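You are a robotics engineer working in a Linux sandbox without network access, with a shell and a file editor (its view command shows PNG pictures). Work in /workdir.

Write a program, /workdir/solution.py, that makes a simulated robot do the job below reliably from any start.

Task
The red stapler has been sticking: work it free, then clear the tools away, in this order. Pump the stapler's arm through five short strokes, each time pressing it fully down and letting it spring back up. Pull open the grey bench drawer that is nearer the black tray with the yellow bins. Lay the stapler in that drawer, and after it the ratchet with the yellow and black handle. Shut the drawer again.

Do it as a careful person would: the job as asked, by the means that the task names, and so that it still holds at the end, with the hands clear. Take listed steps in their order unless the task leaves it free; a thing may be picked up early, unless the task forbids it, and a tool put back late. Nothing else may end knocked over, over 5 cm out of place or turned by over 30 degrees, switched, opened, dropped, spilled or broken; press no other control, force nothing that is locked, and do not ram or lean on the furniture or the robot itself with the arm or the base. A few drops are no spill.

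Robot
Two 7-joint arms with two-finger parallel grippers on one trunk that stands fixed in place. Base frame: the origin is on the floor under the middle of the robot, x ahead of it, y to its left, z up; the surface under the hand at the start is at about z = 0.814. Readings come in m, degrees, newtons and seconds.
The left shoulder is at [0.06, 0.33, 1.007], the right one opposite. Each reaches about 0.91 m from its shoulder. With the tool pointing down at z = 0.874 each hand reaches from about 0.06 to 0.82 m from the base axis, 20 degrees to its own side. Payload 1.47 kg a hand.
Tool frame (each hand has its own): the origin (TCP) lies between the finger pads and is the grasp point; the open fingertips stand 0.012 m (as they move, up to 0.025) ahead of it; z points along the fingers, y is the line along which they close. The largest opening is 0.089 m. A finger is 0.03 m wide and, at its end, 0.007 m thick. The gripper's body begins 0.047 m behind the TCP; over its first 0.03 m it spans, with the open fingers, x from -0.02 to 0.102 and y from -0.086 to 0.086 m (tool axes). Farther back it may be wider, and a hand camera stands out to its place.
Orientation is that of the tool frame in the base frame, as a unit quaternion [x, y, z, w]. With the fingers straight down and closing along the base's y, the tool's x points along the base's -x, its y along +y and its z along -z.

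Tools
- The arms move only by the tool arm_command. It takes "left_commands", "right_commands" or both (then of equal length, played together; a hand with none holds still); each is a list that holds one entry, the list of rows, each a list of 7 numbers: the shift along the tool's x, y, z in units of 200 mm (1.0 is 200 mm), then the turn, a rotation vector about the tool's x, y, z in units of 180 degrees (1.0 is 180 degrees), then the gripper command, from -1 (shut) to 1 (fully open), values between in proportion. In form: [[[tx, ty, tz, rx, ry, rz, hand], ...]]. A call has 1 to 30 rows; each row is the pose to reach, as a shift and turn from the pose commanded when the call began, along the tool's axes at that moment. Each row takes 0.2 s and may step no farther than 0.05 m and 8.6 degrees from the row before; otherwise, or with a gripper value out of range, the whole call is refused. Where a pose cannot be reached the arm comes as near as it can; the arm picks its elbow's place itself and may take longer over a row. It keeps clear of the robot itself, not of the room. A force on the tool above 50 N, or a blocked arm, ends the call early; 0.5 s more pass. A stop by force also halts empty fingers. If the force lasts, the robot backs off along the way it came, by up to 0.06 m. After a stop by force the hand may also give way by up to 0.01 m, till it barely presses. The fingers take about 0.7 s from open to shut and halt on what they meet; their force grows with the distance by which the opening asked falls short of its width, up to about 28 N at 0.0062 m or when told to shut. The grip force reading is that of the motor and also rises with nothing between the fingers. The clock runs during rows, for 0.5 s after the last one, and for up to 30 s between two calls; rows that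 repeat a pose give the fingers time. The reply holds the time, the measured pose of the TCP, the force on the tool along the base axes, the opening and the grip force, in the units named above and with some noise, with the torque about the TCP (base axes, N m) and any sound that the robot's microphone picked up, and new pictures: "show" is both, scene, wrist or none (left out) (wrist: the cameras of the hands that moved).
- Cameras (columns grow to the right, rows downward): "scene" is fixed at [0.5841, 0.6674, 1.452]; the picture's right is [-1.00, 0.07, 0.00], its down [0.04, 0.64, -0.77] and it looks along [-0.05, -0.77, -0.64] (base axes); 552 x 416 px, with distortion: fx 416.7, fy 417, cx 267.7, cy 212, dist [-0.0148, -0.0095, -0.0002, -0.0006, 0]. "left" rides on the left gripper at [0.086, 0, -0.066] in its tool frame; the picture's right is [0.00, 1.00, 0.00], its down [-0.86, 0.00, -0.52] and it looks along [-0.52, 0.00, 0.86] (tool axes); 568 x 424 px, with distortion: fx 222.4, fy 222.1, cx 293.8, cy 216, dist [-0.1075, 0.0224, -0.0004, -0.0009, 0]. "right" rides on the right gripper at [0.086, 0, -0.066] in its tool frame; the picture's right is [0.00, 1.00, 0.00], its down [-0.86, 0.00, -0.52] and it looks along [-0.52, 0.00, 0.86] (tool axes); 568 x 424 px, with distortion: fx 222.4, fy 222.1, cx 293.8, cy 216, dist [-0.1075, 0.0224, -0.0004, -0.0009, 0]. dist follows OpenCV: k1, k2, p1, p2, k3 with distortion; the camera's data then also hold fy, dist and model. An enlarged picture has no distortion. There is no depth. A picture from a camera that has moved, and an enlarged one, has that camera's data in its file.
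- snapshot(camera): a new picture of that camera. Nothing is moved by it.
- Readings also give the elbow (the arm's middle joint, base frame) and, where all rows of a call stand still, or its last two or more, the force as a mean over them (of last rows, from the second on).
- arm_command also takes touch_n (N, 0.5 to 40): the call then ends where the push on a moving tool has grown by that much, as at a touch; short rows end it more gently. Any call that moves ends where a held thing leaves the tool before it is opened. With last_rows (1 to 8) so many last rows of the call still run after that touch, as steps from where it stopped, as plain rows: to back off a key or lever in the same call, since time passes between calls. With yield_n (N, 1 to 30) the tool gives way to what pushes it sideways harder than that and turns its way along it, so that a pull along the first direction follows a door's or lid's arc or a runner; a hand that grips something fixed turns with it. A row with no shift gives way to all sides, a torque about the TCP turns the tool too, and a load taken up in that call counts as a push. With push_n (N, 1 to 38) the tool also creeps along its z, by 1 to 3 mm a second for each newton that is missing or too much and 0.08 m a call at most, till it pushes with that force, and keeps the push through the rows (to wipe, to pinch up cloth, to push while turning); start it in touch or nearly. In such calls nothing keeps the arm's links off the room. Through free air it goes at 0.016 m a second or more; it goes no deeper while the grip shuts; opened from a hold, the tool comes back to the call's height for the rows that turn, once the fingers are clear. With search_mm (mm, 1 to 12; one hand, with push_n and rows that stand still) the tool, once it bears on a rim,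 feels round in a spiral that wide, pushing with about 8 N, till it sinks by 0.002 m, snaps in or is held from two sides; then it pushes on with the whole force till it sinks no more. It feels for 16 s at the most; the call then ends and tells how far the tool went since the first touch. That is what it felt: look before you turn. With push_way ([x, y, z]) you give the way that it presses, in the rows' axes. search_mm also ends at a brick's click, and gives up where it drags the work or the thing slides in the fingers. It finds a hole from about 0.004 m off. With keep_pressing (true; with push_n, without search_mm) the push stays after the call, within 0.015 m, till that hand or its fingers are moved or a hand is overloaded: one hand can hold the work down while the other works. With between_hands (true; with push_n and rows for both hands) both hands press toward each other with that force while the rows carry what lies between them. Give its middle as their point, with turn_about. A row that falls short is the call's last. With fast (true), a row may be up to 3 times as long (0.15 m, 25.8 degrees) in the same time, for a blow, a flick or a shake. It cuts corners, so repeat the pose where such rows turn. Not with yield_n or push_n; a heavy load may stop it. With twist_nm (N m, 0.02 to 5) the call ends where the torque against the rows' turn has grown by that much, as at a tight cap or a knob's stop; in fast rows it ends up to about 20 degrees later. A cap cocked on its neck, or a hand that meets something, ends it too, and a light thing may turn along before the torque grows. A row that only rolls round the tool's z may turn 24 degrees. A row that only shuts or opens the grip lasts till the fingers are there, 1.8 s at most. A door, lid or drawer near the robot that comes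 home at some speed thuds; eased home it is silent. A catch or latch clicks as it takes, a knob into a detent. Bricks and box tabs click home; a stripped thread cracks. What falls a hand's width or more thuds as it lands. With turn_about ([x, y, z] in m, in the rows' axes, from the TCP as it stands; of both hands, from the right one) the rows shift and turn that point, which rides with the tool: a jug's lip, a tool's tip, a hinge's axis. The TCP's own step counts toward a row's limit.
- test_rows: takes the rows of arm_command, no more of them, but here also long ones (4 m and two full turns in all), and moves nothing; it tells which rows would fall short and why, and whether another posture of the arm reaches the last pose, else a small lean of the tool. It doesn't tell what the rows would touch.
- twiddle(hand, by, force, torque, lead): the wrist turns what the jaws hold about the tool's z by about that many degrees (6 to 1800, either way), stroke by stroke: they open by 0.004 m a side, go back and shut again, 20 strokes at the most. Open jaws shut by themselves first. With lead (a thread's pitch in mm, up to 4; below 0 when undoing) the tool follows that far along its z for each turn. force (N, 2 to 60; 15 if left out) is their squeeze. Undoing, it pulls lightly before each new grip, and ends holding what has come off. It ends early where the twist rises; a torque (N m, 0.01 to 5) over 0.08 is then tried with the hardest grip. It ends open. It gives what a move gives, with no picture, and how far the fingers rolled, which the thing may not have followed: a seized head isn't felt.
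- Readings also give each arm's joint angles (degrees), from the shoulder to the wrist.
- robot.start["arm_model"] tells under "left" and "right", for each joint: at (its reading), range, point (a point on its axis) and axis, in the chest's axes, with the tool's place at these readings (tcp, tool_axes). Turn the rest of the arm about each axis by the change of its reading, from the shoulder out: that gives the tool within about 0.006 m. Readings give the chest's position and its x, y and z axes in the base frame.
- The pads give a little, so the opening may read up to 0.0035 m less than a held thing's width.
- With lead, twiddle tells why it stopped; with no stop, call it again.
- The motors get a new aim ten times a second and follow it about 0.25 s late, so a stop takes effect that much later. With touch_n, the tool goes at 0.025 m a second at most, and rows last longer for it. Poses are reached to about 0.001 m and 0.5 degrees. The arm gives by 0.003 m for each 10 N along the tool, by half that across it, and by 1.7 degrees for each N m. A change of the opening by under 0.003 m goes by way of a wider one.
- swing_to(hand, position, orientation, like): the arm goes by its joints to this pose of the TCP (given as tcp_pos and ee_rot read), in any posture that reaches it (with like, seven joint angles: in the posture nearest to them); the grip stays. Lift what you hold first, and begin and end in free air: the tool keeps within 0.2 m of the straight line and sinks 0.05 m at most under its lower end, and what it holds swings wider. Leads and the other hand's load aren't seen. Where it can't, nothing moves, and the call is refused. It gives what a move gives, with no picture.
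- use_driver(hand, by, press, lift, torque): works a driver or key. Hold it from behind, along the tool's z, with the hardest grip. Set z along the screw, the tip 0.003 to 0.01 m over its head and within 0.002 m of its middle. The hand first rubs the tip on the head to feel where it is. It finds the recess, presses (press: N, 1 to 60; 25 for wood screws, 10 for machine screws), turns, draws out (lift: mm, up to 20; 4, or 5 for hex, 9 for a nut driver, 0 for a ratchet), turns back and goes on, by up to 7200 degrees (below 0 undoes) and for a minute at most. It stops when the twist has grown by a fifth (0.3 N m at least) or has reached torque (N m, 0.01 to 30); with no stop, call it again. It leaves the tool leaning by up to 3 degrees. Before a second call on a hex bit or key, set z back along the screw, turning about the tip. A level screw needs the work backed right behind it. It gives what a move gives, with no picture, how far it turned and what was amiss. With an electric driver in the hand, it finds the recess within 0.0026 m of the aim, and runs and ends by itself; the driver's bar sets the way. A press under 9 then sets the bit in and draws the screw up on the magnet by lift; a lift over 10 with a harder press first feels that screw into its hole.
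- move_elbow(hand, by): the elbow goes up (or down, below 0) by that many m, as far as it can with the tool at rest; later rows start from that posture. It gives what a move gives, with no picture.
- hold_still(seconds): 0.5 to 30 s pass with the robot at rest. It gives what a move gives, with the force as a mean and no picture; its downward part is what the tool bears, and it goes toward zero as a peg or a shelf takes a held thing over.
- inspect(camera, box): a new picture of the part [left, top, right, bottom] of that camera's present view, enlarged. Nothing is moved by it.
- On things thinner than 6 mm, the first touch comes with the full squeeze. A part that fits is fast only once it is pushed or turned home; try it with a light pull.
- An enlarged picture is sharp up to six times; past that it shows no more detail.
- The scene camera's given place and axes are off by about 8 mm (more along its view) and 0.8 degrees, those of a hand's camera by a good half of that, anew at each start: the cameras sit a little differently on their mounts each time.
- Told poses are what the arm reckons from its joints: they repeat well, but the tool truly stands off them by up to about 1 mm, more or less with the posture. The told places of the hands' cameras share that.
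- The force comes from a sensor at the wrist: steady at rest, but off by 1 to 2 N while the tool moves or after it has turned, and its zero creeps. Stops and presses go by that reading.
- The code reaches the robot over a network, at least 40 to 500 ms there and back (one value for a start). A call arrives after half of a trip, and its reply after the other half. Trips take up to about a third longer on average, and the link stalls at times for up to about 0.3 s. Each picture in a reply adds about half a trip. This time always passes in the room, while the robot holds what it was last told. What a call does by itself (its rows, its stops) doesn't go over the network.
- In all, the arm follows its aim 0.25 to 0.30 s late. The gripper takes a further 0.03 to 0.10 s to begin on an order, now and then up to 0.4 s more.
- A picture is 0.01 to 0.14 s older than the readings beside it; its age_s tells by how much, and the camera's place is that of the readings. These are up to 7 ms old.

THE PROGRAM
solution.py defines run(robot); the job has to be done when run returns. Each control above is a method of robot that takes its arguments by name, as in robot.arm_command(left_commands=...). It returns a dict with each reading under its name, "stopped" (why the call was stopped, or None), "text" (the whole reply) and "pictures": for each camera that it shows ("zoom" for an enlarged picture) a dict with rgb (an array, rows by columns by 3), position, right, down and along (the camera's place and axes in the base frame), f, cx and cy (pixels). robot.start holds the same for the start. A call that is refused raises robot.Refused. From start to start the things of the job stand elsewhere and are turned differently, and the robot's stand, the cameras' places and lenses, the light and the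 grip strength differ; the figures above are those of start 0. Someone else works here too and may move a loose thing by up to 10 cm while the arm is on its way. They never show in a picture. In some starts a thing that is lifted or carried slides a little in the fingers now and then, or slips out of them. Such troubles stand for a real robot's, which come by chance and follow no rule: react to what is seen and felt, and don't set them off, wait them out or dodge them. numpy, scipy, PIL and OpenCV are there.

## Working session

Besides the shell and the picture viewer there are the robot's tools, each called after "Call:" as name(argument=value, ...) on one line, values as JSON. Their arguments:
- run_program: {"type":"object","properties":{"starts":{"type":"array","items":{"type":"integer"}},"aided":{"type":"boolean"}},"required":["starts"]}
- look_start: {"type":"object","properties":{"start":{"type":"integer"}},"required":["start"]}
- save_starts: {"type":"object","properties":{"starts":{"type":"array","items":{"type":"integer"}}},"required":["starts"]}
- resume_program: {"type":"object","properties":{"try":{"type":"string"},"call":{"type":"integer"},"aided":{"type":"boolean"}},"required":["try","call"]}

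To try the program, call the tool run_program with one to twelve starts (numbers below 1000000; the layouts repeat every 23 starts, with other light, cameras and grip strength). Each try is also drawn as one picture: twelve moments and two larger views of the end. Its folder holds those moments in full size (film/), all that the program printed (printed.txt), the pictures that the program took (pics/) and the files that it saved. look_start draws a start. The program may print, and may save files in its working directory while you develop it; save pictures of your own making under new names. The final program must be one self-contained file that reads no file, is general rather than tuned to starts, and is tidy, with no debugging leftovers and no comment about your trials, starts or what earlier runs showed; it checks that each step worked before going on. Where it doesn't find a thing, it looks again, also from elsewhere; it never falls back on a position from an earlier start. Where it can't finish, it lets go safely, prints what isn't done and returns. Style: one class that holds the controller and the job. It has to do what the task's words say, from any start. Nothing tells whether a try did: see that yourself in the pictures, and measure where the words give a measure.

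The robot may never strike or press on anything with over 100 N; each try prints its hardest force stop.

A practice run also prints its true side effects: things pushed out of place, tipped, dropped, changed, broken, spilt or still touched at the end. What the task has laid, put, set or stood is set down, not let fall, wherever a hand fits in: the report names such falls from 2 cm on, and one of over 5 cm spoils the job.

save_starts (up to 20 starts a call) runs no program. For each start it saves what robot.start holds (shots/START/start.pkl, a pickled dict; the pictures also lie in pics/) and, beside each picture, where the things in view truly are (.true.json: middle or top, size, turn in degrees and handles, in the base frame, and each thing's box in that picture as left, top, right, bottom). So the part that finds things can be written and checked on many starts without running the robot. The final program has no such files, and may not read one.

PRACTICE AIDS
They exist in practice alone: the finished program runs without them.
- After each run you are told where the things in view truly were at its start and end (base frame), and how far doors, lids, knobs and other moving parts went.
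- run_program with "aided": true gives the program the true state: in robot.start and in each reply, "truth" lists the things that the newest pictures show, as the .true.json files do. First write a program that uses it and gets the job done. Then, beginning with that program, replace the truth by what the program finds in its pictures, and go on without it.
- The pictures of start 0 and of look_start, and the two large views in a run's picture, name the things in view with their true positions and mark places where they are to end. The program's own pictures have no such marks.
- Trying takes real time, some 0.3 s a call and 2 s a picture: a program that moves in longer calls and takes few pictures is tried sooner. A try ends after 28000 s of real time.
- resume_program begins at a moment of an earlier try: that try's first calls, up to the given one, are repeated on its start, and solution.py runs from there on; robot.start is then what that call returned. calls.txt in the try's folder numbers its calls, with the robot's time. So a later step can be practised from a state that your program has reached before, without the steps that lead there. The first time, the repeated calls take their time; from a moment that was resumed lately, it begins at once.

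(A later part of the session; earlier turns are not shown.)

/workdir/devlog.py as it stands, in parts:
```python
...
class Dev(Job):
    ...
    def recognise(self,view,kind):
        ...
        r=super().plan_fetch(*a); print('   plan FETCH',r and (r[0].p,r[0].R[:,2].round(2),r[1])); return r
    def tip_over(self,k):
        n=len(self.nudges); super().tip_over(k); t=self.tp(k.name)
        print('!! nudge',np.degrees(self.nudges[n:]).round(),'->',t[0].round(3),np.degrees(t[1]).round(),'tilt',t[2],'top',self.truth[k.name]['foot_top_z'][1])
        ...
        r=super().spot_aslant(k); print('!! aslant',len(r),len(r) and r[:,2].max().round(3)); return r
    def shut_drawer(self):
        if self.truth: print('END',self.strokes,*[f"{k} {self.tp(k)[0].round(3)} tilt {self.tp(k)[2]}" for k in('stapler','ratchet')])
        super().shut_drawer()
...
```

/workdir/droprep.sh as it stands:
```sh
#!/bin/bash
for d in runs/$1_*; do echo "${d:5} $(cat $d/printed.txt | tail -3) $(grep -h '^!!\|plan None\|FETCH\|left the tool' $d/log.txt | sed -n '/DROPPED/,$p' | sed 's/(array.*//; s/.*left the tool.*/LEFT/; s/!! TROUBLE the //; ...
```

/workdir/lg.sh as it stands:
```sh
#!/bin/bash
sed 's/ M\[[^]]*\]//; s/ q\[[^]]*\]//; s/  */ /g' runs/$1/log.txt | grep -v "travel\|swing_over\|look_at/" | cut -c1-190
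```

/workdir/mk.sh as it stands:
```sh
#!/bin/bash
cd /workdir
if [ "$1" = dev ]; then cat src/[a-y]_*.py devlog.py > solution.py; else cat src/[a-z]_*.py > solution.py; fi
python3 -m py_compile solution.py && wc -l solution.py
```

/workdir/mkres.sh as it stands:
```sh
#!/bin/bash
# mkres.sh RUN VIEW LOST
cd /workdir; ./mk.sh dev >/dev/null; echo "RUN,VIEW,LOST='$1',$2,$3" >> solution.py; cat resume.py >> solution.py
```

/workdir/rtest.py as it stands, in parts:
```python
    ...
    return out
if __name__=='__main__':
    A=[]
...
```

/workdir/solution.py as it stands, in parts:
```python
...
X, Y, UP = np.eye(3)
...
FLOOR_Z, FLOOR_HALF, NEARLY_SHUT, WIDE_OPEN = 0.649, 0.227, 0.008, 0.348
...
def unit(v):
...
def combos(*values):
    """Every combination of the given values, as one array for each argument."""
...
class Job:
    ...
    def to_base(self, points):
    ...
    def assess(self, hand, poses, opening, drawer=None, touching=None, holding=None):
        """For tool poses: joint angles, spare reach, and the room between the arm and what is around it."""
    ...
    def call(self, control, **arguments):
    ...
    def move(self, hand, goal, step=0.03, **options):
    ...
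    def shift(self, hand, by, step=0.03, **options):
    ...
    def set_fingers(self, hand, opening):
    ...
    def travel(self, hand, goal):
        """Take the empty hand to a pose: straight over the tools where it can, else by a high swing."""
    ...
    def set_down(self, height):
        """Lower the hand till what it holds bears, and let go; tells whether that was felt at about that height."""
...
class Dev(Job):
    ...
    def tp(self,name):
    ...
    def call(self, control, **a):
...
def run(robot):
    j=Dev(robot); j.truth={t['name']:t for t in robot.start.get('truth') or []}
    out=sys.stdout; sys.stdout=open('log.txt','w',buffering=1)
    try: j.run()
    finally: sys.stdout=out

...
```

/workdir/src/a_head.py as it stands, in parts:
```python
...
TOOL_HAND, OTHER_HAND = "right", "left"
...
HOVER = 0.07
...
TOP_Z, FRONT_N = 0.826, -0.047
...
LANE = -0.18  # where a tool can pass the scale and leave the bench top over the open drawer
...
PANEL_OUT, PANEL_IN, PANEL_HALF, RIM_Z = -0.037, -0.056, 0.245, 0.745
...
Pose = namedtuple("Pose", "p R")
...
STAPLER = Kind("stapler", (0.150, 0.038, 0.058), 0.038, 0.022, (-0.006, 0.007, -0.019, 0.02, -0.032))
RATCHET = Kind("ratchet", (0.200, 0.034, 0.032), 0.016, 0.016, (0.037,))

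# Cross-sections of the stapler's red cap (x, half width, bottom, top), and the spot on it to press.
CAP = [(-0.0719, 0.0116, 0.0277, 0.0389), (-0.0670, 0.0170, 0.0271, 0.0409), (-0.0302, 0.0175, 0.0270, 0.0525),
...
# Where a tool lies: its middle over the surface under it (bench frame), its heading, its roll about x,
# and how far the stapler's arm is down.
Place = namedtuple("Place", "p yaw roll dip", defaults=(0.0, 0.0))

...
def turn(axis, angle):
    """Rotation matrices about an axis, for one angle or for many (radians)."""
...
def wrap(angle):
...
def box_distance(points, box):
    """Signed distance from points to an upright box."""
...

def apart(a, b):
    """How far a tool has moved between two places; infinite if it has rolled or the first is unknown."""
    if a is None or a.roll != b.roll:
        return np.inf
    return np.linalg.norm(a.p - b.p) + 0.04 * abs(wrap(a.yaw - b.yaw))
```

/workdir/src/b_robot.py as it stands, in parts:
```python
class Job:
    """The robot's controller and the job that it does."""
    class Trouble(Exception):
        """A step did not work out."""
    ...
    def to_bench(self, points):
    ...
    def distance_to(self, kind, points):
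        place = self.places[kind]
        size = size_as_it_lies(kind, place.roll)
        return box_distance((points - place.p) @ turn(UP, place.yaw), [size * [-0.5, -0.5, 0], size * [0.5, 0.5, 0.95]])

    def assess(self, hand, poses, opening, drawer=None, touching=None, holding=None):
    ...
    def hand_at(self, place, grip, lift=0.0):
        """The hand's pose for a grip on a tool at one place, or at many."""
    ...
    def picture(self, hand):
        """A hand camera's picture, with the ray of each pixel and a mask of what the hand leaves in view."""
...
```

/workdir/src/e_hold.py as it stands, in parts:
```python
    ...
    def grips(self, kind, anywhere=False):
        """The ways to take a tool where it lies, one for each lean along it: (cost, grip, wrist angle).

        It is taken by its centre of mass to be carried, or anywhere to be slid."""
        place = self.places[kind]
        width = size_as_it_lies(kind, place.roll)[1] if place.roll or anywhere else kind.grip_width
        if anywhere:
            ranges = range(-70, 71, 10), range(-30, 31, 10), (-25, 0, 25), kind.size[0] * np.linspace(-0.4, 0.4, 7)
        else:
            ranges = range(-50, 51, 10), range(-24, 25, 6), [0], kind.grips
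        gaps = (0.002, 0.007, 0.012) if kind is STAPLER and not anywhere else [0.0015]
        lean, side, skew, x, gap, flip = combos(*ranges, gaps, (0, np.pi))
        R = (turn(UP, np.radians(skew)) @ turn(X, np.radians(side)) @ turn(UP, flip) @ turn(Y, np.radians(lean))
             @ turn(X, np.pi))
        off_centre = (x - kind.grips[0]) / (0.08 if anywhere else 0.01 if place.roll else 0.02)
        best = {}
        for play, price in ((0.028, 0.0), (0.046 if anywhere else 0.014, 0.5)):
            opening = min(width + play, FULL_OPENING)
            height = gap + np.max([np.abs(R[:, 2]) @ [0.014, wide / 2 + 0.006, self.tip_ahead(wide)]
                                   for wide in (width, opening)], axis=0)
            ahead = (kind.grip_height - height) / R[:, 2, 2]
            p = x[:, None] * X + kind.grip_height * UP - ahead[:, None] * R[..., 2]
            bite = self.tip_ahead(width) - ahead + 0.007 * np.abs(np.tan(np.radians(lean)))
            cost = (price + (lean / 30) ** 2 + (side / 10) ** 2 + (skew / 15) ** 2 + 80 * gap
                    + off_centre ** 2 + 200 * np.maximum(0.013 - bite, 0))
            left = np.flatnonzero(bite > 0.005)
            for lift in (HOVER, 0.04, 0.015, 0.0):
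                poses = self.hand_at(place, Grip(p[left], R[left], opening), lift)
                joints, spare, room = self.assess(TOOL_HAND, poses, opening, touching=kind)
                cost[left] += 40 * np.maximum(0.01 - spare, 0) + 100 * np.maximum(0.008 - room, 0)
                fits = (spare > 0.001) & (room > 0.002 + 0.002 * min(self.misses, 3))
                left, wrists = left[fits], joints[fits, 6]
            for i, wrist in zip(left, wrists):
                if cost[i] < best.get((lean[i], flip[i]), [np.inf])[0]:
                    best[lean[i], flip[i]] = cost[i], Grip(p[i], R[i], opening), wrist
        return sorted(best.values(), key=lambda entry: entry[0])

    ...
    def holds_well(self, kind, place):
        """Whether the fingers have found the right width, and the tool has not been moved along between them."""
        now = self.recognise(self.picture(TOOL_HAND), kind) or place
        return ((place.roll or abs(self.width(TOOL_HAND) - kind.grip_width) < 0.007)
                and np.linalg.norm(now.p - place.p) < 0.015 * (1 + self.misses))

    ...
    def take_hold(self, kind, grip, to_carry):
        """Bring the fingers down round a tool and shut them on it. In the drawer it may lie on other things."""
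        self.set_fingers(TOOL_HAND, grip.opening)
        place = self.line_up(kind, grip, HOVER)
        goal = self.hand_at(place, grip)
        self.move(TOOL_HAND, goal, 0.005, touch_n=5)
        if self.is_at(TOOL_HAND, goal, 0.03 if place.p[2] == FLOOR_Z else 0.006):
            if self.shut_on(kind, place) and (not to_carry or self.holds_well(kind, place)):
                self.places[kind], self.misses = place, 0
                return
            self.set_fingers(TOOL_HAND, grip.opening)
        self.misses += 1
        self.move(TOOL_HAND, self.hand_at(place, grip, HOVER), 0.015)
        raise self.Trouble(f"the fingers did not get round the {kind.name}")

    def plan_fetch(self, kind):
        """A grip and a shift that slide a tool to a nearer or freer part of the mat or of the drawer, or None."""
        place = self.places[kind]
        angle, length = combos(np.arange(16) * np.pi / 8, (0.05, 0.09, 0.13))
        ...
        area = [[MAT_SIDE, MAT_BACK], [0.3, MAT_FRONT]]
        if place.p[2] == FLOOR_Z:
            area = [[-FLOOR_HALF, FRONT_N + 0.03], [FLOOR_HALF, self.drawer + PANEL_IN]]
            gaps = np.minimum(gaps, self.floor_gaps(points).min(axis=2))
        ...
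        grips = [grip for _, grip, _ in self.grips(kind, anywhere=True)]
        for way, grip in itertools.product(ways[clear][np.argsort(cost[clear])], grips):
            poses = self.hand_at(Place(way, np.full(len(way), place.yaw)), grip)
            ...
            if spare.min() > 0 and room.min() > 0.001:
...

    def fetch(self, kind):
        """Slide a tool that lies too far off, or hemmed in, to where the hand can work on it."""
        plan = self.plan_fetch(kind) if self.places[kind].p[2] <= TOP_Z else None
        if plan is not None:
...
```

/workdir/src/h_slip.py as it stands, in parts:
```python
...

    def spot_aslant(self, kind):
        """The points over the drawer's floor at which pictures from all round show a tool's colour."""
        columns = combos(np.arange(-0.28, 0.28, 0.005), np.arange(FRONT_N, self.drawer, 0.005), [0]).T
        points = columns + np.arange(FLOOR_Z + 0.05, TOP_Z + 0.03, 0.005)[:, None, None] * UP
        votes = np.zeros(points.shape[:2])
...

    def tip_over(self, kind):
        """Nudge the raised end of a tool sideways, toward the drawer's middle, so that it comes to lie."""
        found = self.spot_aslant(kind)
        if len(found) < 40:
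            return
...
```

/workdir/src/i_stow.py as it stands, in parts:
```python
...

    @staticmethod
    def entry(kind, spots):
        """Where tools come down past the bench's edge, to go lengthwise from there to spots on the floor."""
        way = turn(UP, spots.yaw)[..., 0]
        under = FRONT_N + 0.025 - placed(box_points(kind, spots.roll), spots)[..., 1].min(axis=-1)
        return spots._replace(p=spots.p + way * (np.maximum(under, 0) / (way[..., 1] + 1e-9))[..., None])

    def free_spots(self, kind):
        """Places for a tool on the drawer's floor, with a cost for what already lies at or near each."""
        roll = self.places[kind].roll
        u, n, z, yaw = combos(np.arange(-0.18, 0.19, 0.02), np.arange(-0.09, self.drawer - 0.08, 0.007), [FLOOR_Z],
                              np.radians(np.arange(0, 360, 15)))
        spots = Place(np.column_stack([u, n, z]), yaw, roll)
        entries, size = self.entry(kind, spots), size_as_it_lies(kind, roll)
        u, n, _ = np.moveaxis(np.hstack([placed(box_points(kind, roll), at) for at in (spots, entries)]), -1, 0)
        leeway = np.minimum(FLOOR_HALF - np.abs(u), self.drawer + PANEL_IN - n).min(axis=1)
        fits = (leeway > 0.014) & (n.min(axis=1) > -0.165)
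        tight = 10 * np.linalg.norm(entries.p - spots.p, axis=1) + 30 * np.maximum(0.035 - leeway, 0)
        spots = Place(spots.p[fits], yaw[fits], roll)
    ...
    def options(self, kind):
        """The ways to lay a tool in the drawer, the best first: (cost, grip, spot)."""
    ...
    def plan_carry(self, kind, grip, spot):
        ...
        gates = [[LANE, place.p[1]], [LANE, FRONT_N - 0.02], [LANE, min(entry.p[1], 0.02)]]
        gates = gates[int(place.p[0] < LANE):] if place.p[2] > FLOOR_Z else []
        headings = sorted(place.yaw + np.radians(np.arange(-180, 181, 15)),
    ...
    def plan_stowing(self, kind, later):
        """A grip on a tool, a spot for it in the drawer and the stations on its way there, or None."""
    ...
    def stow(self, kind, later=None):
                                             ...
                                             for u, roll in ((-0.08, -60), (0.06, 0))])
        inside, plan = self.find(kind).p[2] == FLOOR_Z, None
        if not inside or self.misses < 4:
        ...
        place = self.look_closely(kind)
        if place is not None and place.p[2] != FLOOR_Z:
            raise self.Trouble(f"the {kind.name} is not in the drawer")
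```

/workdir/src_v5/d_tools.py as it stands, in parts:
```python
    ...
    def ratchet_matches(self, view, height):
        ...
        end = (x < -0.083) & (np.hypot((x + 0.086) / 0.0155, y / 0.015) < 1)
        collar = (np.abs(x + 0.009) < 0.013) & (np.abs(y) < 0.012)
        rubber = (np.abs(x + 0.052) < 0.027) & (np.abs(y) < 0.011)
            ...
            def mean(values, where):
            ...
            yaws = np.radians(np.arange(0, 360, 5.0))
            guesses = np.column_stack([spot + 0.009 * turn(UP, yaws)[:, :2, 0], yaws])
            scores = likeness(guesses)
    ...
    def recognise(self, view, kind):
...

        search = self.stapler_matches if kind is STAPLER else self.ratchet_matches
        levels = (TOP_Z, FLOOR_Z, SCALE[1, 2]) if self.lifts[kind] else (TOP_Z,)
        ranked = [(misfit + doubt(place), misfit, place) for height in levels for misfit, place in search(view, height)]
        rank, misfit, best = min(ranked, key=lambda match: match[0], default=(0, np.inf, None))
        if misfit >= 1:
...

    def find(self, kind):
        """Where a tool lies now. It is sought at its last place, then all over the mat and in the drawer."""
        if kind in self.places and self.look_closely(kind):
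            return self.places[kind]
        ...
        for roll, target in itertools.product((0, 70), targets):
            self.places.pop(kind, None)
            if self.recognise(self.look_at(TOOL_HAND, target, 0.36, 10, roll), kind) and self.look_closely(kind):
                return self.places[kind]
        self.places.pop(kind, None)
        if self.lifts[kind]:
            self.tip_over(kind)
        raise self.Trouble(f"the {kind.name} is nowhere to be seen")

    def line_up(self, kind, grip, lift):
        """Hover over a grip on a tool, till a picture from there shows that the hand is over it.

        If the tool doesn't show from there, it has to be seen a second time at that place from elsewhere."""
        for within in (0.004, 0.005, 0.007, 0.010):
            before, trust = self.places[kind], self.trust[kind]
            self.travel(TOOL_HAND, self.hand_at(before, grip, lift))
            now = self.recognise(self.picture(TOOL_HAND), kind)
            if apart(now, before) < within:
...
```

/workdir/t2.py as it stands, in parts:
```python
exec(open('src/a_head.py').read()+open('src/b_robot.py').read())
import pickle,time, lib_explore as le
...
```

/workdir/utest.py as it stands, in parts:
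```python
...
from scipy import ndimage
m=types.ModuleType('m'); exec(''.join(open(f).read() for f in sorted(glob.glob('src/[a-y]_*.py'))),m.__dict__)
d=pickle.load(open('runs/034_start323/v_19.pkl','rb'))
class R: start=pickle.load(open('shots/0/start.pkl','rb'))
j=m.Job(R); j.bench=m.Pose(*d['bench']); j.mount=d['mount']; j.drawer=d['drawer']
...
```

```bash
cd /workdir && ./droprep.sh 036
```

```text
036_start313  
 S [-0.154 0.033 0.649] -63.0 tilt 0 top 0.681; laid tilt 0
 R [-0.184 -0.088 0.826] -138.0 tilt 0 top 0.858; laid tilt 0
 R [-0.137 0.099 0.656] -166.0 tilt 27 top 0.777; plan FETCH None; plan None 0.3s; STAYS tilt 27
036_start314  
 S [-0.091 0.044 0.649] -149.0 tilt 0 top 0.681; laid tilt 0
 R [-0.154 0.04 0.644] 42.0 tilt 35 top 0.774;nudge [] -> [-0.154 0.04 0.644] 42.0 tilt 35 top 0.774;nudge [] -> [-0.154 0.04 0.644] 42.0 tilt 35 top 0.774;nudge [] -> [-0.154 0.04 0.644] 42.0 tilt 35 top 0.774;nudge [] -> [-0.154 0.04 0.644] 42.0 tilt 35 top 0.774;nudge [] -> [-0.154 0.04 0.644] 42.0 tilt 35 top 0.774;nudge [] -> [-0.154 0.04 0.644] 42.0 tilt 35 top 0.774; FAIL tilt 35
036_start315  
 S [-0.147 0.012 0.649] 29.0 tilt 0 top 0.681; laid tilt 0
 R [-0.193 0.112 0.649] -92.0 tilt 5 top 0.697; plan FETCH None; plan None 0.3s; STAYS tilt 5
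036_start316  
 S [-0.211 -0.076 0.826] -164.0 tilt 0 top 0.858;LEFT; laid tilt 0;R is no longer where it was
 R [-0.044 -0.001 0.649] -145.0 tilt 0 top 0.681; plan FETCH None; plan None 0.3s; STAYS tilt 0
036_start318  
 S [-0.119 0.034 0.649] 29.0 tilt 0 top 0.681; laid tilt 0
 R [-0.127 0.232 0.646] -175.0 tilt 91 top 0.683; plan FETCH ; laid tilt 91
 R [-0.167 -0.07 0.805] -119.0 tilt 173 top 0.861; laid tilt 177;LEFT; laid tilt 177
 R [0.024 0.12 0.638] -115.0 tilt 126 top 0.696; laid tilt 126
036_start320  
 S [-0.139 0.03 0.649] -51.0 tilt 0 top 0.681; laid tilt 0
 R [-0.23 -0.07 0.826] -170.0 tilt 0 top 0.858;LEFT;nudge [] -> [-0.155 0.01 0.644] 172.0 tilt 34 top 0.785;nudge [] -> [-0.155 0.01 0.644] 172.0 tilt 34 top 0.785;nudge [] -> [-0.155 0.01 0.644] 172.0 tilt 34 top 0.785;nudge [] -> [-0.155 0.01 0.644] 172.0 tilt 34 top 0.785;nudge [] -> [-0.155 0.01 0.644] 172.0 tilt 34 top 0.785; FAIL tilt 34
036_start322  
 S [-0.155 -0.021 0.648] -123.0 tilt 91 top 0.687;nudge [330.] -> [-0.155 -0.021 0.648] -123.0 tilt 91 top 0.687;nudge [0.] -> [-0.155 -0.021 0.648] -123.0 tilt 91 top 0.687;nudge [0.] -> [-0.155 -0.021 0.648] -123.0 tilt 91 top 0.687;nudge [330.] -> [-0.155 -0.021 0.648] -123.0 tilt 91 top 0.687;nudge [330.] -> [-0.155 -0.021 0.648] -123.0 tilt 91 top 0.687;nudge [330.] -> [-0.155 -0.021 0.648] -123.0 tilt 91 top 0.687; FAIL tilt 91
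 R [-0.204 0.093 0.649] -89.0 tilt 180 top 0.682; plan FETCH None; plan None 0.2s; STAYS tilt 180
036_start323  
 S [-0.103 0.058 0.649] -15.0 tilt 0 top 0.681; laid tilt 0;miss
 R [-0.131 0.204 0.637] 21.0 tilt 126 top 0.686; laid tilt 126;LEFT;R is no longer where it was; laid tilt 91;LEFT;LEFT;LEFT; laid tilt 91;LEFT; laid tilt 91
```

```bash
cd /workdir && cat > ftest.py <<'E'
import glob,pickle,json,types,sys,numpy as np
np.set_printoptions(precision=3,suppress=True,linewidth=200)
src=''.join(open(f).read() for f in sorted(glob.glob('src/[a-y]_*.py')))
src=src.replace("        for way, grip in itertools.product(ways[clear]","        print('   ways',clear.sum(),'grips',len(grips),'gap0',gaps[0,0].round(3))\n        for way, grip in itertools.product(ways[clear]")
m=types.ModuleType('m'); exec(src,m.__dict__)
class R: start=pickle.load(open('shots/0/start.pkl','rb'))
def load(run):
    d=pickle.load(open(sorted(glob.glob(f'runs/{run}/v_*.pkl'),key=lambda f:int(f.split('_')[-1][:-4]))[-1],'rb'))
    j=m.Job(R); j.bench=m.Pose(*d['bench']); j.mount=d['mount']; j.drawer=d['drawer']; j.floor_map=np.load(f'runs/{run}/floor.npy')
    for k in (m.STAPLER,m.RATCHET):
        t=d['truth'][k.name]; c=j.to_bench(np.r_[t['centre'][:2],0]); c[2]=m.FLOOR_Z
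        a=m.turn(m.UP,np.radians(t['yaw']+180*(k is m.STAPLER)))[:,0]@j.bench.R; j.places[k]=m.Place(c,np.arctan2(a[1],a[0]))
    return j,d
if __name__=='__main__':
  for run in sys.argv[1:]:
    j,d=load(run); k=m.RATCHET
    print(run,j.places[k].p,'centre grips',[round(c,1) for c,*_ in j.grips(k)][:3],'any',[(round(c,1),g.p[0].round(2)) for c,g,_ in j.grips(k,True)][:3])
    r=j.plan_fetch(k); print('   ',r and (r[0].p,r[1]))
E
python3 ftest.py 036_start315 036_start316 036_start322 036_start313 | sed 's/np.float64//g'
```

```text
036_start315 [-0.193  0.112  0.649] centre grips [] any []
   ways 0 grips 0 gap0 -0.008
    None
036_start316 [-0.044 -0.001  0.649] centre grips [] any []
   ways 2 grips 0 gap0 0.011
    None
036_start322 [-0.204  0.093  0.649] centre grips [] any []
   ways 0 grips 0 gap0 -0.014
    None
036_start313 [-0.137  0.099  0.649] centre grips [] any [((3.5), (0.05)), ((3.7), (-0.05)), ((4.9), (0.05))]
   ways 13 grips 10 gap0 -0.018
    None
```

```bash
cd /workdir && ./mkres.sh 034_start323 19 RATCHET; python3 - <<'E'
s=open('solution.py').read()
i=s.rindex("    try: j.run()")
s=s[:i]+'''    try:
        a=unit(np.array([-0.064,-0.037,-0.037])); g=np.array([-0.115,0.028,0.713])+0.040*a; yaw=np.arctan2(a[1],a[0])
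        side,lean,flip=np.radians(combos(range(-30,31,5),range(-40,41,5),(0,180)))
        R=j.bench.R@turn(UP,yaw)@turn(X,side)@turn(Y,lean)@turn(UP,flip)@turn(X,np.pi)
        cost=abs(side)+abs(lean-0.2); P=np.tile(j.to_base(g),(len(R),1))
        for b in (0,0.04,0.08):
            _,sp,room=j.assess('right',Pose(P-b*R[...,2],R),0.036); cost[(sp<0)|(room<0.002)]=np.inf
        R=R[cost.argmin()]; print('!! cost',cost.min())
        j.inhand='ratchet'; j.set_fingers('right',0.036); j.travel('right',Pose(P[0]-0.08*R[:,2],R)); j.move('right',Pose(P[0],R),0.005,touch_n=5)
        j.set_fingers('right',0.0); j.shift('right',0.05*UP+j.bench.R@Y*0.02,0.01); j.shift('right',j.bench.R@np.array([0.02,0.17,0]),0.02)
        print('!! laid',j.set_down(FLOOR_Z+0.02)); j.shift('right',0.2*UP); j.call('snapshot',camera='right'); print('!!',j.tp('ratchet'))
    finally: sys.stdout=out
'''
open('solution.py','w').write(s)
E
python3 -m py_compile solution.py
```

```text
(no output)
```

Call:
resume_program(try="033_start323", call=92, aided=true)

```text
start 323: the program crashed; ended at 211 s after 4 calls; force stops 0; side effects: ratchet was dropped, not set down; ratchet was let fall 17 cm into its place; picture: runs/037_start323/film.png
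truly, at the start (base frame, m): stapler arm middle [0.722, -0.348, 0.867], turned to -0.0 degrees (shut 0.0, open 9.0); right bench drawer middle [0.945, -0.053, 0.679], slid to 0.0 (shut 0.0, open 0.36); stapler middle [0.723, -0.348, 0.842], turned 172.0 degrees; ratchet middle [0.627, -0.21, 0.842], turned 38.0 degrees; parts bin middle [0.449, -0.638, 0.877], turned -134.0 degrees; parts bin middle [0.568, -0.521, 0.877], turned -135.0 degrees
truly, at the end (base frame, m): stapler arm middle [0.698, 0.054, 0.69], turned to -0.0 degrees (shut 0.0, open 9.0); right bench drawer middle [0.701, 0.191, 0.679], slid to 0.3457 (shut 0.0, open 0.36); stapler middle [0.699, 0.055, 0.665], turned -149.0 degrees; bench drawer2 top [0.766, 0.127, 0.649], turned -135.0 degrees; ratchet middle [0.709, 0.024, 0.703], turned -103.0 degrees; tare key middle [0.829, -0.051, 0.869], slid to -0.0 (shut 0.0, open 0.002); scale power key middle [0.857, -0.023, 0.869], slid to -0.0 (shut 0.0, open 0.002); pliers middle [0.616, 0.105, 0.657], turned -131.0 degrees; hex key middle [0.551, 0.171, 0.651], turned -135.0 degrees
truly, parts that move: stapler arm turns from 0 (shut) to 9 (open) degrees: -0 at the start, -0 to -0 on the way, -0 at the end; right bench drawer slides from 0 (shut) to 360 (open) mm: 0 at the start, 0 to 345.7 on the way, 345.7 at the end; tare key slides from 0 (shut) to 2 (open) mm: -0 at the start, -0 to -0 on the way, -0 at the end; scale power key slides from 0 (shut) to 2 (open) mm: -0 at the start, -0 to -0 on the way, -0 at the end
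Traceback (most recent call last):
  File "solution.py", line 1362, in run
    j.inhand='ratchet'; j.set_fingers('right',0.036); j.travel('right',Pose(P[0]-0.08*R[:,2],R)); j.move('right',Pose(P[0],R),0.005,touch_n=5)
                                                      ~~~~~~~~^^^^^^^^^^^^^^^^^^^^^^^^^^^^^^^^^^
  File "solution.py", line 347, in travel
    self.swing_over(hand, goal)
    ~~~~~~~~~~~~~~~^^^^^^^^^^^^
  File "solution.py", line 332, in swing_over
    self.call("swing_to", hand=hand, position=above.p.tolist(), like=self.posture(hand, above)[0][0].tolist(),
    ~~~~~~~~~^^^^^^^^^^^^^^^^^^^^^^^^^^^^^^^^^^^^^^^^^^^^^^^^^^^^^^^^^^^^^^^^^^^^^^^^^^^^^^^^^^^^^^^^^^^^^^^^^
  File "solution.py", line 1290, in call
    try: r=super().call(control, **a)
           ~~~~~~~~~~~~^^^^^^^^^^^^^^
  File "solution.py", line 258, in call
    reply = getattr(self.robot, control)(**arguments)
Refused: it found no way there; nothing moved
```

```bash
cd /workdir && ./rep.sh 037
```

```text
(no output)
```

```bash
cd /workdir && sed -i 's/g=np.array(\[-0.115,0.028,0.713\])+0.040\*a/g=np.array([-0.115,0.028,0.722])-0.005*a/; s/R),0.036); cost/R),0.046); cost/; s/j.set_fingers(.right.,0.036)/assert cost.min()<9; j.set_fingers("right",0.046)/; s/^        a=unit(np.array(\[-0.064/        j.places.clear(); a=unit(np.array([-0.064/; s/0.05\*UP+j.bench.R@Y\*0.02/0.06*UP+j.bench.R@Y*0.04/; s/\[0.02,0.17,0\]/[0.0,0.13,0]/' solution.py && python3 -m py_compile solution.py
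```

```text
(no output)
```

Call:
resume_program(try="033_start323", call=92, aided=true)

```text
start 323: the program ran to its end; ended at 237 s after 11 calls; force stops 0; side effects: none; picture: runs/038_start323/film.png
truly, at the start (base frame, m): stapler arm middle [0.722, -0.348, 0.867], turned to -0.0 degrees (shut 0.0, open 9.0); right bench drawer middle [0.945, -0.053, 0.679], slid to 0.0 (shut 0.0, open 0.36); stapler middle [0.723, -0.348, 0.842], turned 172.0 degrees; ratchet middle [0.627, -0.21, 0.842], turned 38.0 degrees; parts bin middle [0.449, -0.638, 0.877], turned -134.0 degrees; parts bin middle [0.568, -0.521, 0.877], turned -135.0 degrees
truly, at the end (base frame, m): stapler arm middle [0.697, 0.059, 0.69], turned to -0.0 degrees (shut 0.0, open 9.0); right bench drawer middle [0.701, 0.191, 0.679], slid to 0.3456 (shut 0.0, open 0.36); stapler middle [0.698, 0.06, 0.665], turned -146.0 degrees; bench drawer2 top [0.766, 0.127, 0.649], turned -135.0 degrees; ratchet middle [0.587, 0.145, 0.665], turned -104.0 degrees; pliers middle [0.609, 0.098, 0.657], turned -121.0 degrees; hex key middle [0.551, 0.171, 0.651], turned -135.0 degrees; cross screwdriver middle [0.749, 0.27, 0.664], turned -138.0 degrees; spanner middle [0.707, 0.327, 0.653], turned -132.0 degrees; tare key middle [0.829, -0.051, 0.869], slid to -0.0 (shut 0.0, open 0.002); scale power key middle [0.857, -0.023, 0.869], slid to -0.0 (shut 0.0, open 0.002)
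truly, parts that move: stapler arm turns from 0 (shut) to 9 (open) degrees: -0 at the start, -0 to 3.1 on the way, -0 at the end; right bench drawer slides from 0 (shut) to 360 (open) mm: 0 at the start, 0 to 345.7 on the way, 345.6 at the end; tare key slides from 0 (shut) to 2 (open) mm: -0 at the start, -0 to -0 on the way, -0 at the end; scale power key slides from 0 (shut) to 2 (open) mm: -0 at the start, -0 to -0 on the way, -0 at the end
```

```bash
cd /workdir && ./lg.sh 038_start323 | cut -c1-130 | tail -16; cp sol_final_v5.py solution.py
```

```text
!! cost 0.025467074800567063
1 t207.0 r _run_code/set_fingers n2 [-0.1805 0.1309 0.9776] F[-0.4, -0.1, 0.3] w0.0456 
3 t215.1 r _run_module_as_main/_run_code n16 [-0.1115 0.0299 0.7247] F[-0.1, 0.0, 1.4] w0.0456 
4 t216.7 r _run_code/set_fingers n2 [-0.1117 0.0298 0.7246] F[0.3, -2.2, 2.3] w0.0208 
5 t219.1 r _run_code/shift n8 [-0.1115 0.0709 0.7833] F[-0.1, 0.3, -2.2] w0.0184 
6 t222.1 r _run_code/shift n7 [-0.1126 0.2005 0.7824] F[0.0, -0.1, -2.4] w0.0184 
7 t227.1 r set_down/shift n30 [-0.112 0.2008 0.7264] F[0.3, 0.2, -2.4] w0.0184 STOP stopped in row 21 (right hand): touch
 in hand [-9. 6. 21.] tilt 98 z [0.641, 0.766] arm -0.0 gf 25.6
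8 t232.2 r set_down/shift n24 [-0.1112 0.2008 0.6764] F[0.6, 1.3, -0.7] w0.018 STOP stopped in row 21 (right hand): touch
 in hand [-8. 6. 10.] tilt 99 z [0.644, 0.685] arm -0.0 gf 26.2
9 t233.6 r set_down/set_fingers n2 [-0.1118 0.1999 0.6766] F[0.1, 0.3, 0.1] w0.0304 
 in hand [-8. 3. 10.] tilt 91 z [0.646, 0.683] arm -0.0 gf 0.2
!! laid True
10 t236.0 r _run_code/shift n7 [-0.1121 0.2011 0.8762] F[-0.2, -0.1, 0.1] w0.0304 
!! (array([-0.1153, 0.194 , 0.646 ]), np.float64(-2.5982755980227763), 91)
```

```bash
cd /workdir && python3 - <<'E'
def sub(p,*pairs):
    s=open(p).read()
    for a,b in pairs:
        assert s.count(a)==1,(p,a); s=s.replace(a,b)
    open(p,'w').write(s)
sub('src/a_head.py',
('''# and how far the stapler's arm is down.
Place = namedtuple("Place", "p yaw roll dip", defaults=(0.0, 0.0))''','''# how far the stapler's arm is down, and how steeply the ratchet slopes down to its head.
Place = namedtuple("Place", "p yaw roll dip pitch", defaults=(0.0, 0.0, 0.0))'''),
('''def apart(a, b):''','''def in_drawer(place):
    return place.p[2] < FLOOR_Z + 0.15


def apart(a, b):'''))
sub('src/b_robot.py',
('''        return box_distance((points - place.p) @ turn(UP, place.yaw), [size * [-0.5, -0.5, 0], size * [0.5, 0.5, 0.95]])
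''','''        return box_distance((points - place.p) @ (turn(UP, place.yaw) @ turn(Y, place.pitch)),
                            [size * [-0.5, -0.5, 0], size * [0.5, 0.5, 0.95]])
'''))
sub('src/d_tools.py',
('''    def find(self, kind):
        """Where a tool lies now. It is sought at its last place, then all over the mat and in the drawer."""
''','''    def search(self, kind):
        """Look for a tool at its last place, then all over the mat and in the drawer; gives its place, or None."""
'''),
('''        self.places.pop(kind, None)
        if self.lifts[kind]:
            self.tip_over(kind)
        raise self.Trouble(f"the {kind.name} is nowhere to be seen")
''','''        self.places.pop(kind, None)
        return None

    def find(self, kind):
        """Where a tool lies now. One that has slipped from the hand may lean on something in the drawer."""
        place = self.search(kind)
        if self.lifts[kind] and (place is None or kind is RATCHET and in_drawer(place)):
            cloud = self.colour_cloud(kind)
            place = kind is RATCHET and self.ratchet_aslant(cloud) or place
            if place is None:
                self.tip_over(cloud[cloud[:, 2] > RIM_Z - 0.03])
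        if place is None:
            raise self.Trouble(f"the {kind.name} is nowhere to be seen")
        self.places[kind] = place
        return place
'''),
('''        search = self.stapler_matches if kind is STAPLER else self.ratchet_matches
''','''        match = self.stapler_matches if kind is STAPLER else self.ratchet_matches
'''),
('in search(view, height)]','in match(view, height)]'),
('key=lambda match: match[0]','key=lambda entry: entry[0]'))
sub('src/h_slip.py',
('def spot_aslant(self, kind):','def colour_cloud(self, kind):'),
('The points over the drawer\'s floor at which','The points in and over the drawer at which'),
('np.arange(FLOOR_Z + 0.05, TOP_Z','np.arange(FLOOR_Z - 0.03, TOP_Z'),
('''    def tip_over(self, kind):
''','''    @staticmethod
    def ratchet_aslant(cloud):
        """The place of a ratchet whose two yellow parts show at different heights, or None."""
        if len(cloud) < 40:
            return None
        spread = (cloud - cloud.mean(axis=0))[:, :2]
        along = spread @ np.linalg.eigh(spread.T @ spread)[1][:, -1]
        part = along > (along.min() + along.max()) / 2
        low, high = sorted((cloud[part].mean(axis=0), cloud[~part].mean(axis=0)), key=lambda point: point[2])
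        head_is_down = 2 * low[2] - high[2] > FLOOR_Z + 0.006
        collar, way = (low, low - high) if head_is_down else (high, high - low)
        pitch = -np.arcsin(unit(way)[2])
        if abs(np.linalg.norm(way) - 0.083) > 0.015 or not 0.2 < abs(pitch) < 0.9:
            return None
        return Place(collar - COLLAR * unit(way) - RATCHET.grip_height * UP, np.arctan2(way[1], way[0]), pitch=pitch)

    def tip_over(self, found):
'''),
('''        found = self.spot_aslant(kind)
''',''))
s=open('src/h_slip.py').read().replace('found','cloud'); open('src/h_slip.py','w').write(s)
sub('src/a_head.py',('''0.016, 0.016, (0.037,))
''','''0.016, 0.016, (0.037,))
COLLAR, COLLAR_WIDTH = -0.009, 0.022  # the yellow band where the ratchet's handle begins
'''))
sub('src/d_tools.py',('np.abs(x + 0.009) < 0.013','np.abs(x - COLLAR) < 0.013'),('spot + 0.009 * turn','spot - COLLAR * turn'))
sub('src/e_hold.py',
('''        It is taken by its centre of mass to be carried, or anywhere to be slid."""''',
'''        It is taken by its centre of mass to be carried (a ratchet aslant by its collar), or anywhere to be slid."""'''),
('''        else:
            ranges = range(-50, 51, 10), range(-24, 25, 6), [0], kind.grips
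''','''        else:
            sides = range(-42, 43, 6) if in_drawer(place) else range(-24, 25, 6)
            ranges = range(-50, 51, 10), sides, [0], [COLLAR] if place.pitch else kind.grips
            width = COLLAR_WIDTH if place.pitch else width
'''),
('''(0.08 if anywhere else''','''(0.08 if anywhere or place.pitch else'''),
('''        now = self.recognise(self.picture(TOOL_HAND), kind) or place
''','''        if place.pitch:
            return abs(self.width(TOOL_HAND) - COLLAR_WIDTH) < 0.01
        now = self.recognise(self.picture(TOOL_HAND), kind) or place
'''),
('''        place = self.line_up(kind, grip, HOVER)
''','''        place = self.places[kind]
        if place.pitch:
            self.travel(TOOL_HAND, self.hand_at(place, grip, HOVER))
        else:
            place = self.line_up(kind, grip, HOVER)
'''),
('0.03 if place.p[2] == FLOOR_Z else','0.03 if in_drawer(place) else'),
('        if place.p[2] == FLOOR_Z:\n','        if in_drawer(place):\n'),
('.p[2] <= TOP_Z else None','.p[2] in (FLOOR_Z, TOP_Z) else None'))
sub('src/i_stow.py',
('gates = gates[int(place.p[0] < LANE):] if place.p[2] > FLOOR_Z else []','gates = [] if in_drawer(place) else gates[int(place.p[0] < LANE):]'),
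('inside, plan = self.find(kind).p[2] == FLOOR_Z, None','inside, plan = in_drawer(self.find(kind)), None'),
('place is not None and place.p[2] != FLOOR_Z','place is not None and not in_drawer(place)'))
s=open('devlog.py').read()
i=s.index('    def tip_over'); k=s.index('    def shut_drawer')
s=s[:i]+'''    def tip_over(self,c):
        n=len(self.nudges); super().tip_over(c); k=getattr(self,'inhand','ratchet'); t=self.tp(k)
        print('!! nudge',len(c),*(self.nudges[n:] and [np.degrees(self.nudges[n:]).round(),'->',t[0].round(2),np.degrees(t[1]).round(),'tilt',t[2]]))
    def ratchet_aslant(self,c):
        r=super().ratchet_aslant(c); t=self.truth['ratchet']
        if r: print('!! ASLANT',np.degrees(r.pitch).round(),'err',(1000*(r.p+0.016*UP-self.to_bench(t['centre']))).round(),np.degrees(wrap(r.yaw-self.tp('ratchet')[1])).round())
        return r
'''+s[k:]
open('devlog.py','w').write(s)
E
python3 ftest.py 036_start315 036_start316 036_start322 | sed 's/np.float64//g' | grep centre; ./mkres.sh 034_start323 19 RATCHET; python3 -m py_compile solution.py
```

```text
036_start315 [-0.193  0.112  0.649] centre grips [] any []
036_start316 [-0.044 -0.001  0.649] centre grips [] any []
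036_start322 [-0.204  0.093  0.649] centre grips [] any []
```

Call:
resume_program(try="033_start323", call=92, aided=true)

```text
start 323: the program ran to its end; ended at 310 s after 52 calls; force stops 0; side effects: ratchet was dropped, not set down; ratchet was let fall 17 cm into its place; picture: runs/039_start323/film.png
truly, at the start (base frame, m): stapler arm middle [0.722, -0.348, 0.867], turned to -0.0 degrees (shut 0.0, open 9.0); right bench drawer middle [0.945, -0.053, 0.679], slid to 0.0 (shut 0.0, open 0.36); stapler middle [0.723, -0.348, 0.842], turned 172.0 degrees; ratchet middle [0.627, -0.21, 0.842], turned 38.0 degrees; parts bin middle [0.449, -0.638, 0.877], turned -134.0 degrees; parts bin middle [0.568, -0.521, 0.877], turned -135.0 degrees
truly, at the end (base frame, m): stapler arm middle [0.942, -0.19, 0.69], turned to -0.0 degrees (shut 0.0, open 9.0); right bench drawer middle [0.945, -0.053, 0.679], slid to -0.0 (shut 0.0, open 0.36); ratchet middle [0.951, -0.222, 0.705], turned -100.0 degrees; parts bin middle [0.449, -0.638, 0.877], turned -134.0 degrees; parts bin middle [0.568, -0.521, 0.877], turned -135.0 degrees
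truly, parts that move: stapler arm turns from 0 (shut) to 9 (open) degrees: -0 at the start, -0 to -0 on the way, -0 at the end; right bench drawer slides from 0 (shut) to 360 (open) mm: 0 at the start, 0 to 345.7 on the way, -0 at the end; tare key slides from 0 (shut) to 2 (open) mm: -0 at the start, -0 to -0 on the way, -0 at the end; scale power key slides from 0 (shut) to 2 (open) mm: -0 at the start, -0 to -0 on the way, -0 at the end; remote power key slides from 0 (shut) to 2 (open) mm: -0 at the start, -0 to -0 on the way, -0 at the end; down key slides from 0 (shut) to 2 (open) mm: -0 at the start, -0 to -0 on the way, -0 at the end; lift key slides from 0 (shut) to 2 (open) mm: -0 at the start, -0 to -0 on the way, -0 at the end; come key slides from 0 (shut) to 2 (open) mm: -0 at the start, -0 to -0 on the way, -0 at the end
```

```bash
cd /workdir && ./rep.sh 039
```

```text
039_start323 miss v4 look_at ra; miss v5 look_at ra; miss v6 look_at ra; miss v7 look_at ra; miss v8 look_at ra; miss v9 look_at ra; !! ASLANT 27.0 err [-8. 2. 5.] -2.0; plan None; END 5 stapler [-0.099 0.051 0.649] tilt 0 ratchet [-0.114 0.022 0.635] tilt 122
```

```bash
cd /workdir && python3 - <<'E'
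def sub(p,*pairs):
    s=open(p).read()
    for a,b in pairs:
        assert s.count(a)==1,(p,a); s=s.replace(a,b)
    open(p,'w').write(s)
sub('src/e_hold.py',
('''        else:
            sides = range(-42, 43, 6) if in_drawer(place) else range(-24, 25, 6)
            ranges = range(-50, 51, 10), sides, [0], [COLLAR] if place.pitch else kind.grips
            width = COLLAR_WIDTH if place.pitch else width
        gaps = (0.002, 0.007, 0.012) if kind is STAPLER and not anywhere else [0.0015]
''','''        elif place.pitch:
            ranges = range(-50, 51, 10), range(-30, 31, 6), (-15, 0, 15), COLLAR + np.array([0.02, 0, -0.02])
            width = COLLAR_WIDTH
        else:
            ranges = range(-50, 51, 10), range(-24, 25, 6), [0], kind.grips
        gaps = (0.002, 0.007, 0.012) if place.pitch or kind is STAPLER and not anywhere else [0.0015]
'''),
('p = x[:, None] * X + kind.grip_height','p = x[:, None] * turn(Y, place.pitch)[:, 0] + kind.grip_height'))
E
cat > atest.py <<'E'
from ftest import *
for run,p,yaw,pitch in (('039_start323',(-0.122,0.024,0.692),-150,27),('036_start314',(-0.154,0.04,0.694),42,35),('036_start320',(-0.155,0.01,0.699),172,34),('036_start313',(-0.137,0.099,0.700),-166,27)):
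    j,d=load(run); k=m.RATCHET; j.drawer=0.345; j.places[k]=m.Place(np.array(p),np.radians(yaw),pitch=np.radians(pitch))
    G=j.grips(k); O=j.options(k); r=j.plan_stowing(k,None)
    print(run,[float(round(c,1)) for c,*_ in G][:4],len(O),r and (r[0].p,r[0].R[:,2],r[1].p,r[2][1]))
E
python3 atest.py | sed 's/array//g'
```

```text
039_start323 [1.3, 1.4, 1.6, 1.7] 494 (([-0.006, -0.   ,  0.033]), ([-0.174,  0.   , -0.985]), ([-0.1  ,  0.211,  0.649]), ([-0.122,  0.024,  0.762, -2.618]))
036_start314 [0.8, 1.0, 1.4, 1.4] 294 (([-0.024,  0.   ,  0.043]), ([ 0., -0., -1.]), ([-0.1  ,  0.204,  0.649]), ([-0.154,  0.04 ,  0.764,  0.733]))
036_start320 [3.3, 3.3, 3.8, 3.8] 47 (([ 0.014, -0.003,  0.026]), ([-0.305,  0.183, -0.935]), ([-0.1  ,  0.204,  0.649]), ([-0.155,  0.01 ,  0.769,  3.002]))
036_start313 [1.0, 1.0, 1.4, 1.4] 80 (([-0.017, -0.   ,  0.044]), ([-0.5  ,  0.   , -0.866]), ([-0.1  ,  0.204,  0.649]), ([-0.137,  0.099,  0.77 , -2.897]))
```

```bash
cd /workdir && ls && cat mk.sh mkres.sh rep.sh && wc -l src/*.py && ls runs | tail -20
```

```text
__pycache__
atest.py
devlog.py
droplog.py
droplog2.py
droprep.sh
floor285.npy
ftest.py
lg.sh
lib_explore.py
m2.py
mk.sh
mkres.sh
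mont.py
mounts.pkl
off.py
pics
rep.sh
resume.py
rtest.py
runs
seq.py
sheet.py
shots
sol_final_v2.py
sol_final_v3.py
sol_final_v4.py
sol_final_v5.py
solution.py
src
src_v0
src_v1
src_v3
src_v5
start0
t1.py
t10.py
t11.py
t12.py
t13.py
t14.py
t15.py
t16.py
t17.py
t18.py
t19.py
t2.py
t20.py
t3.py
t4.py
t5.py
t6.py
t7.py
t8.py
t9.py
tab.py
tiplog.py
tiprep.sh
tools.py
utest.py
vw.py
#!/bin/bash
cd /workdir
if [ "$1" = dev ]; then cat src/[a-y]_*.py devlog.py > solution.py; else cat src/[a-z]_*.py > solution.py; fi
python3 -m py_compile solution.py && wc -l solution.py
#!/bin/bash
# mkres.sh RUN VIEW LOST
cd /workdir; ./mk.sh dev >/dev/null; echo "RUN,VIEW,LOST='$1',$2,$3" >> solution.py; cat resume.py >> solution.py
#!/bin/bash
# brief report of runs: ./rep.sh 008
python3 - $1 <<'P'
import sys,re,glob,os
for d in sorted(glob.glob(f'runs/{sys.argv[1]}_*')):
    o=[];st=[]
    L=open(d+'/printed.txt').read().splitlines()
    if L: o.append('PRINTED '+' '.join(L)[:300])
    for l in open(d+'/log.txt') if os.path.exists(d+'/log.txt') else []:
        l=re.sub(r' [MqF]\[[^]]*\]','',l); l=re.sub(r'(\.\d{3})\d+',r'\1',l.strip()); l=re.sub(' +',' ',l)
        if re.match('stroke [0-9-]',l): st.append(l[7:])
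        elif l.startswith('!!') or l.startswith('END') or 'FETCH' in l: o.append(l.replace('TROUBLE the ','')[:130])
        elif l.startswith('plan'): o.append(' '.join(l.split()[-3:-1]))
        elif 'left the tool' in l: o.append('SLIP '+' '.join(l.split()[:9]))
        elif l.startswith('see'):
            w=l.split()
            if 'err' in w:
                e=[abs(float(x)) for x in re.findall(r'-?\d+\.\d*',l.split('err')[1])]
                if max(e)>6 or 'roll 0.0 dip 0.00' not in l: o.append(f'ERR v{w[1]} {w[2]} {w[3][:2]} '+l.split('err')[1]+(' lie' if 'roll 0.0 dip 0.00' not in l else ''))
            elif w[4]=='None' and int(w[1])>3: o.append(f'miss v{w[1]} {w[2]} {w[3][:2]}')
    print(d[5:],*st,'; '.join(o)[:1100])
P
  132 src/a_head.py
  325 src/b_robot.py
   99 src/c_bench.py
  206 src/d_tools.py
  116 src/e_hold.py
   56 src/f_pump.py
   96 src/g_drawer.py
   53 src/h_slip.py
  194 src/i_stow.py
   38 src/j_job.py
    3 src/z_run.py
 1318 total
033_start317
033_start318
033_start319
033_start320
033_start321
033_start322
033_start323
034_start323
035_start323
036_start313
036_start314
036_start315
036_start316
036_start318
036_start320
036_start322
036_start323
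037_start323
038_start323
039_start323
```

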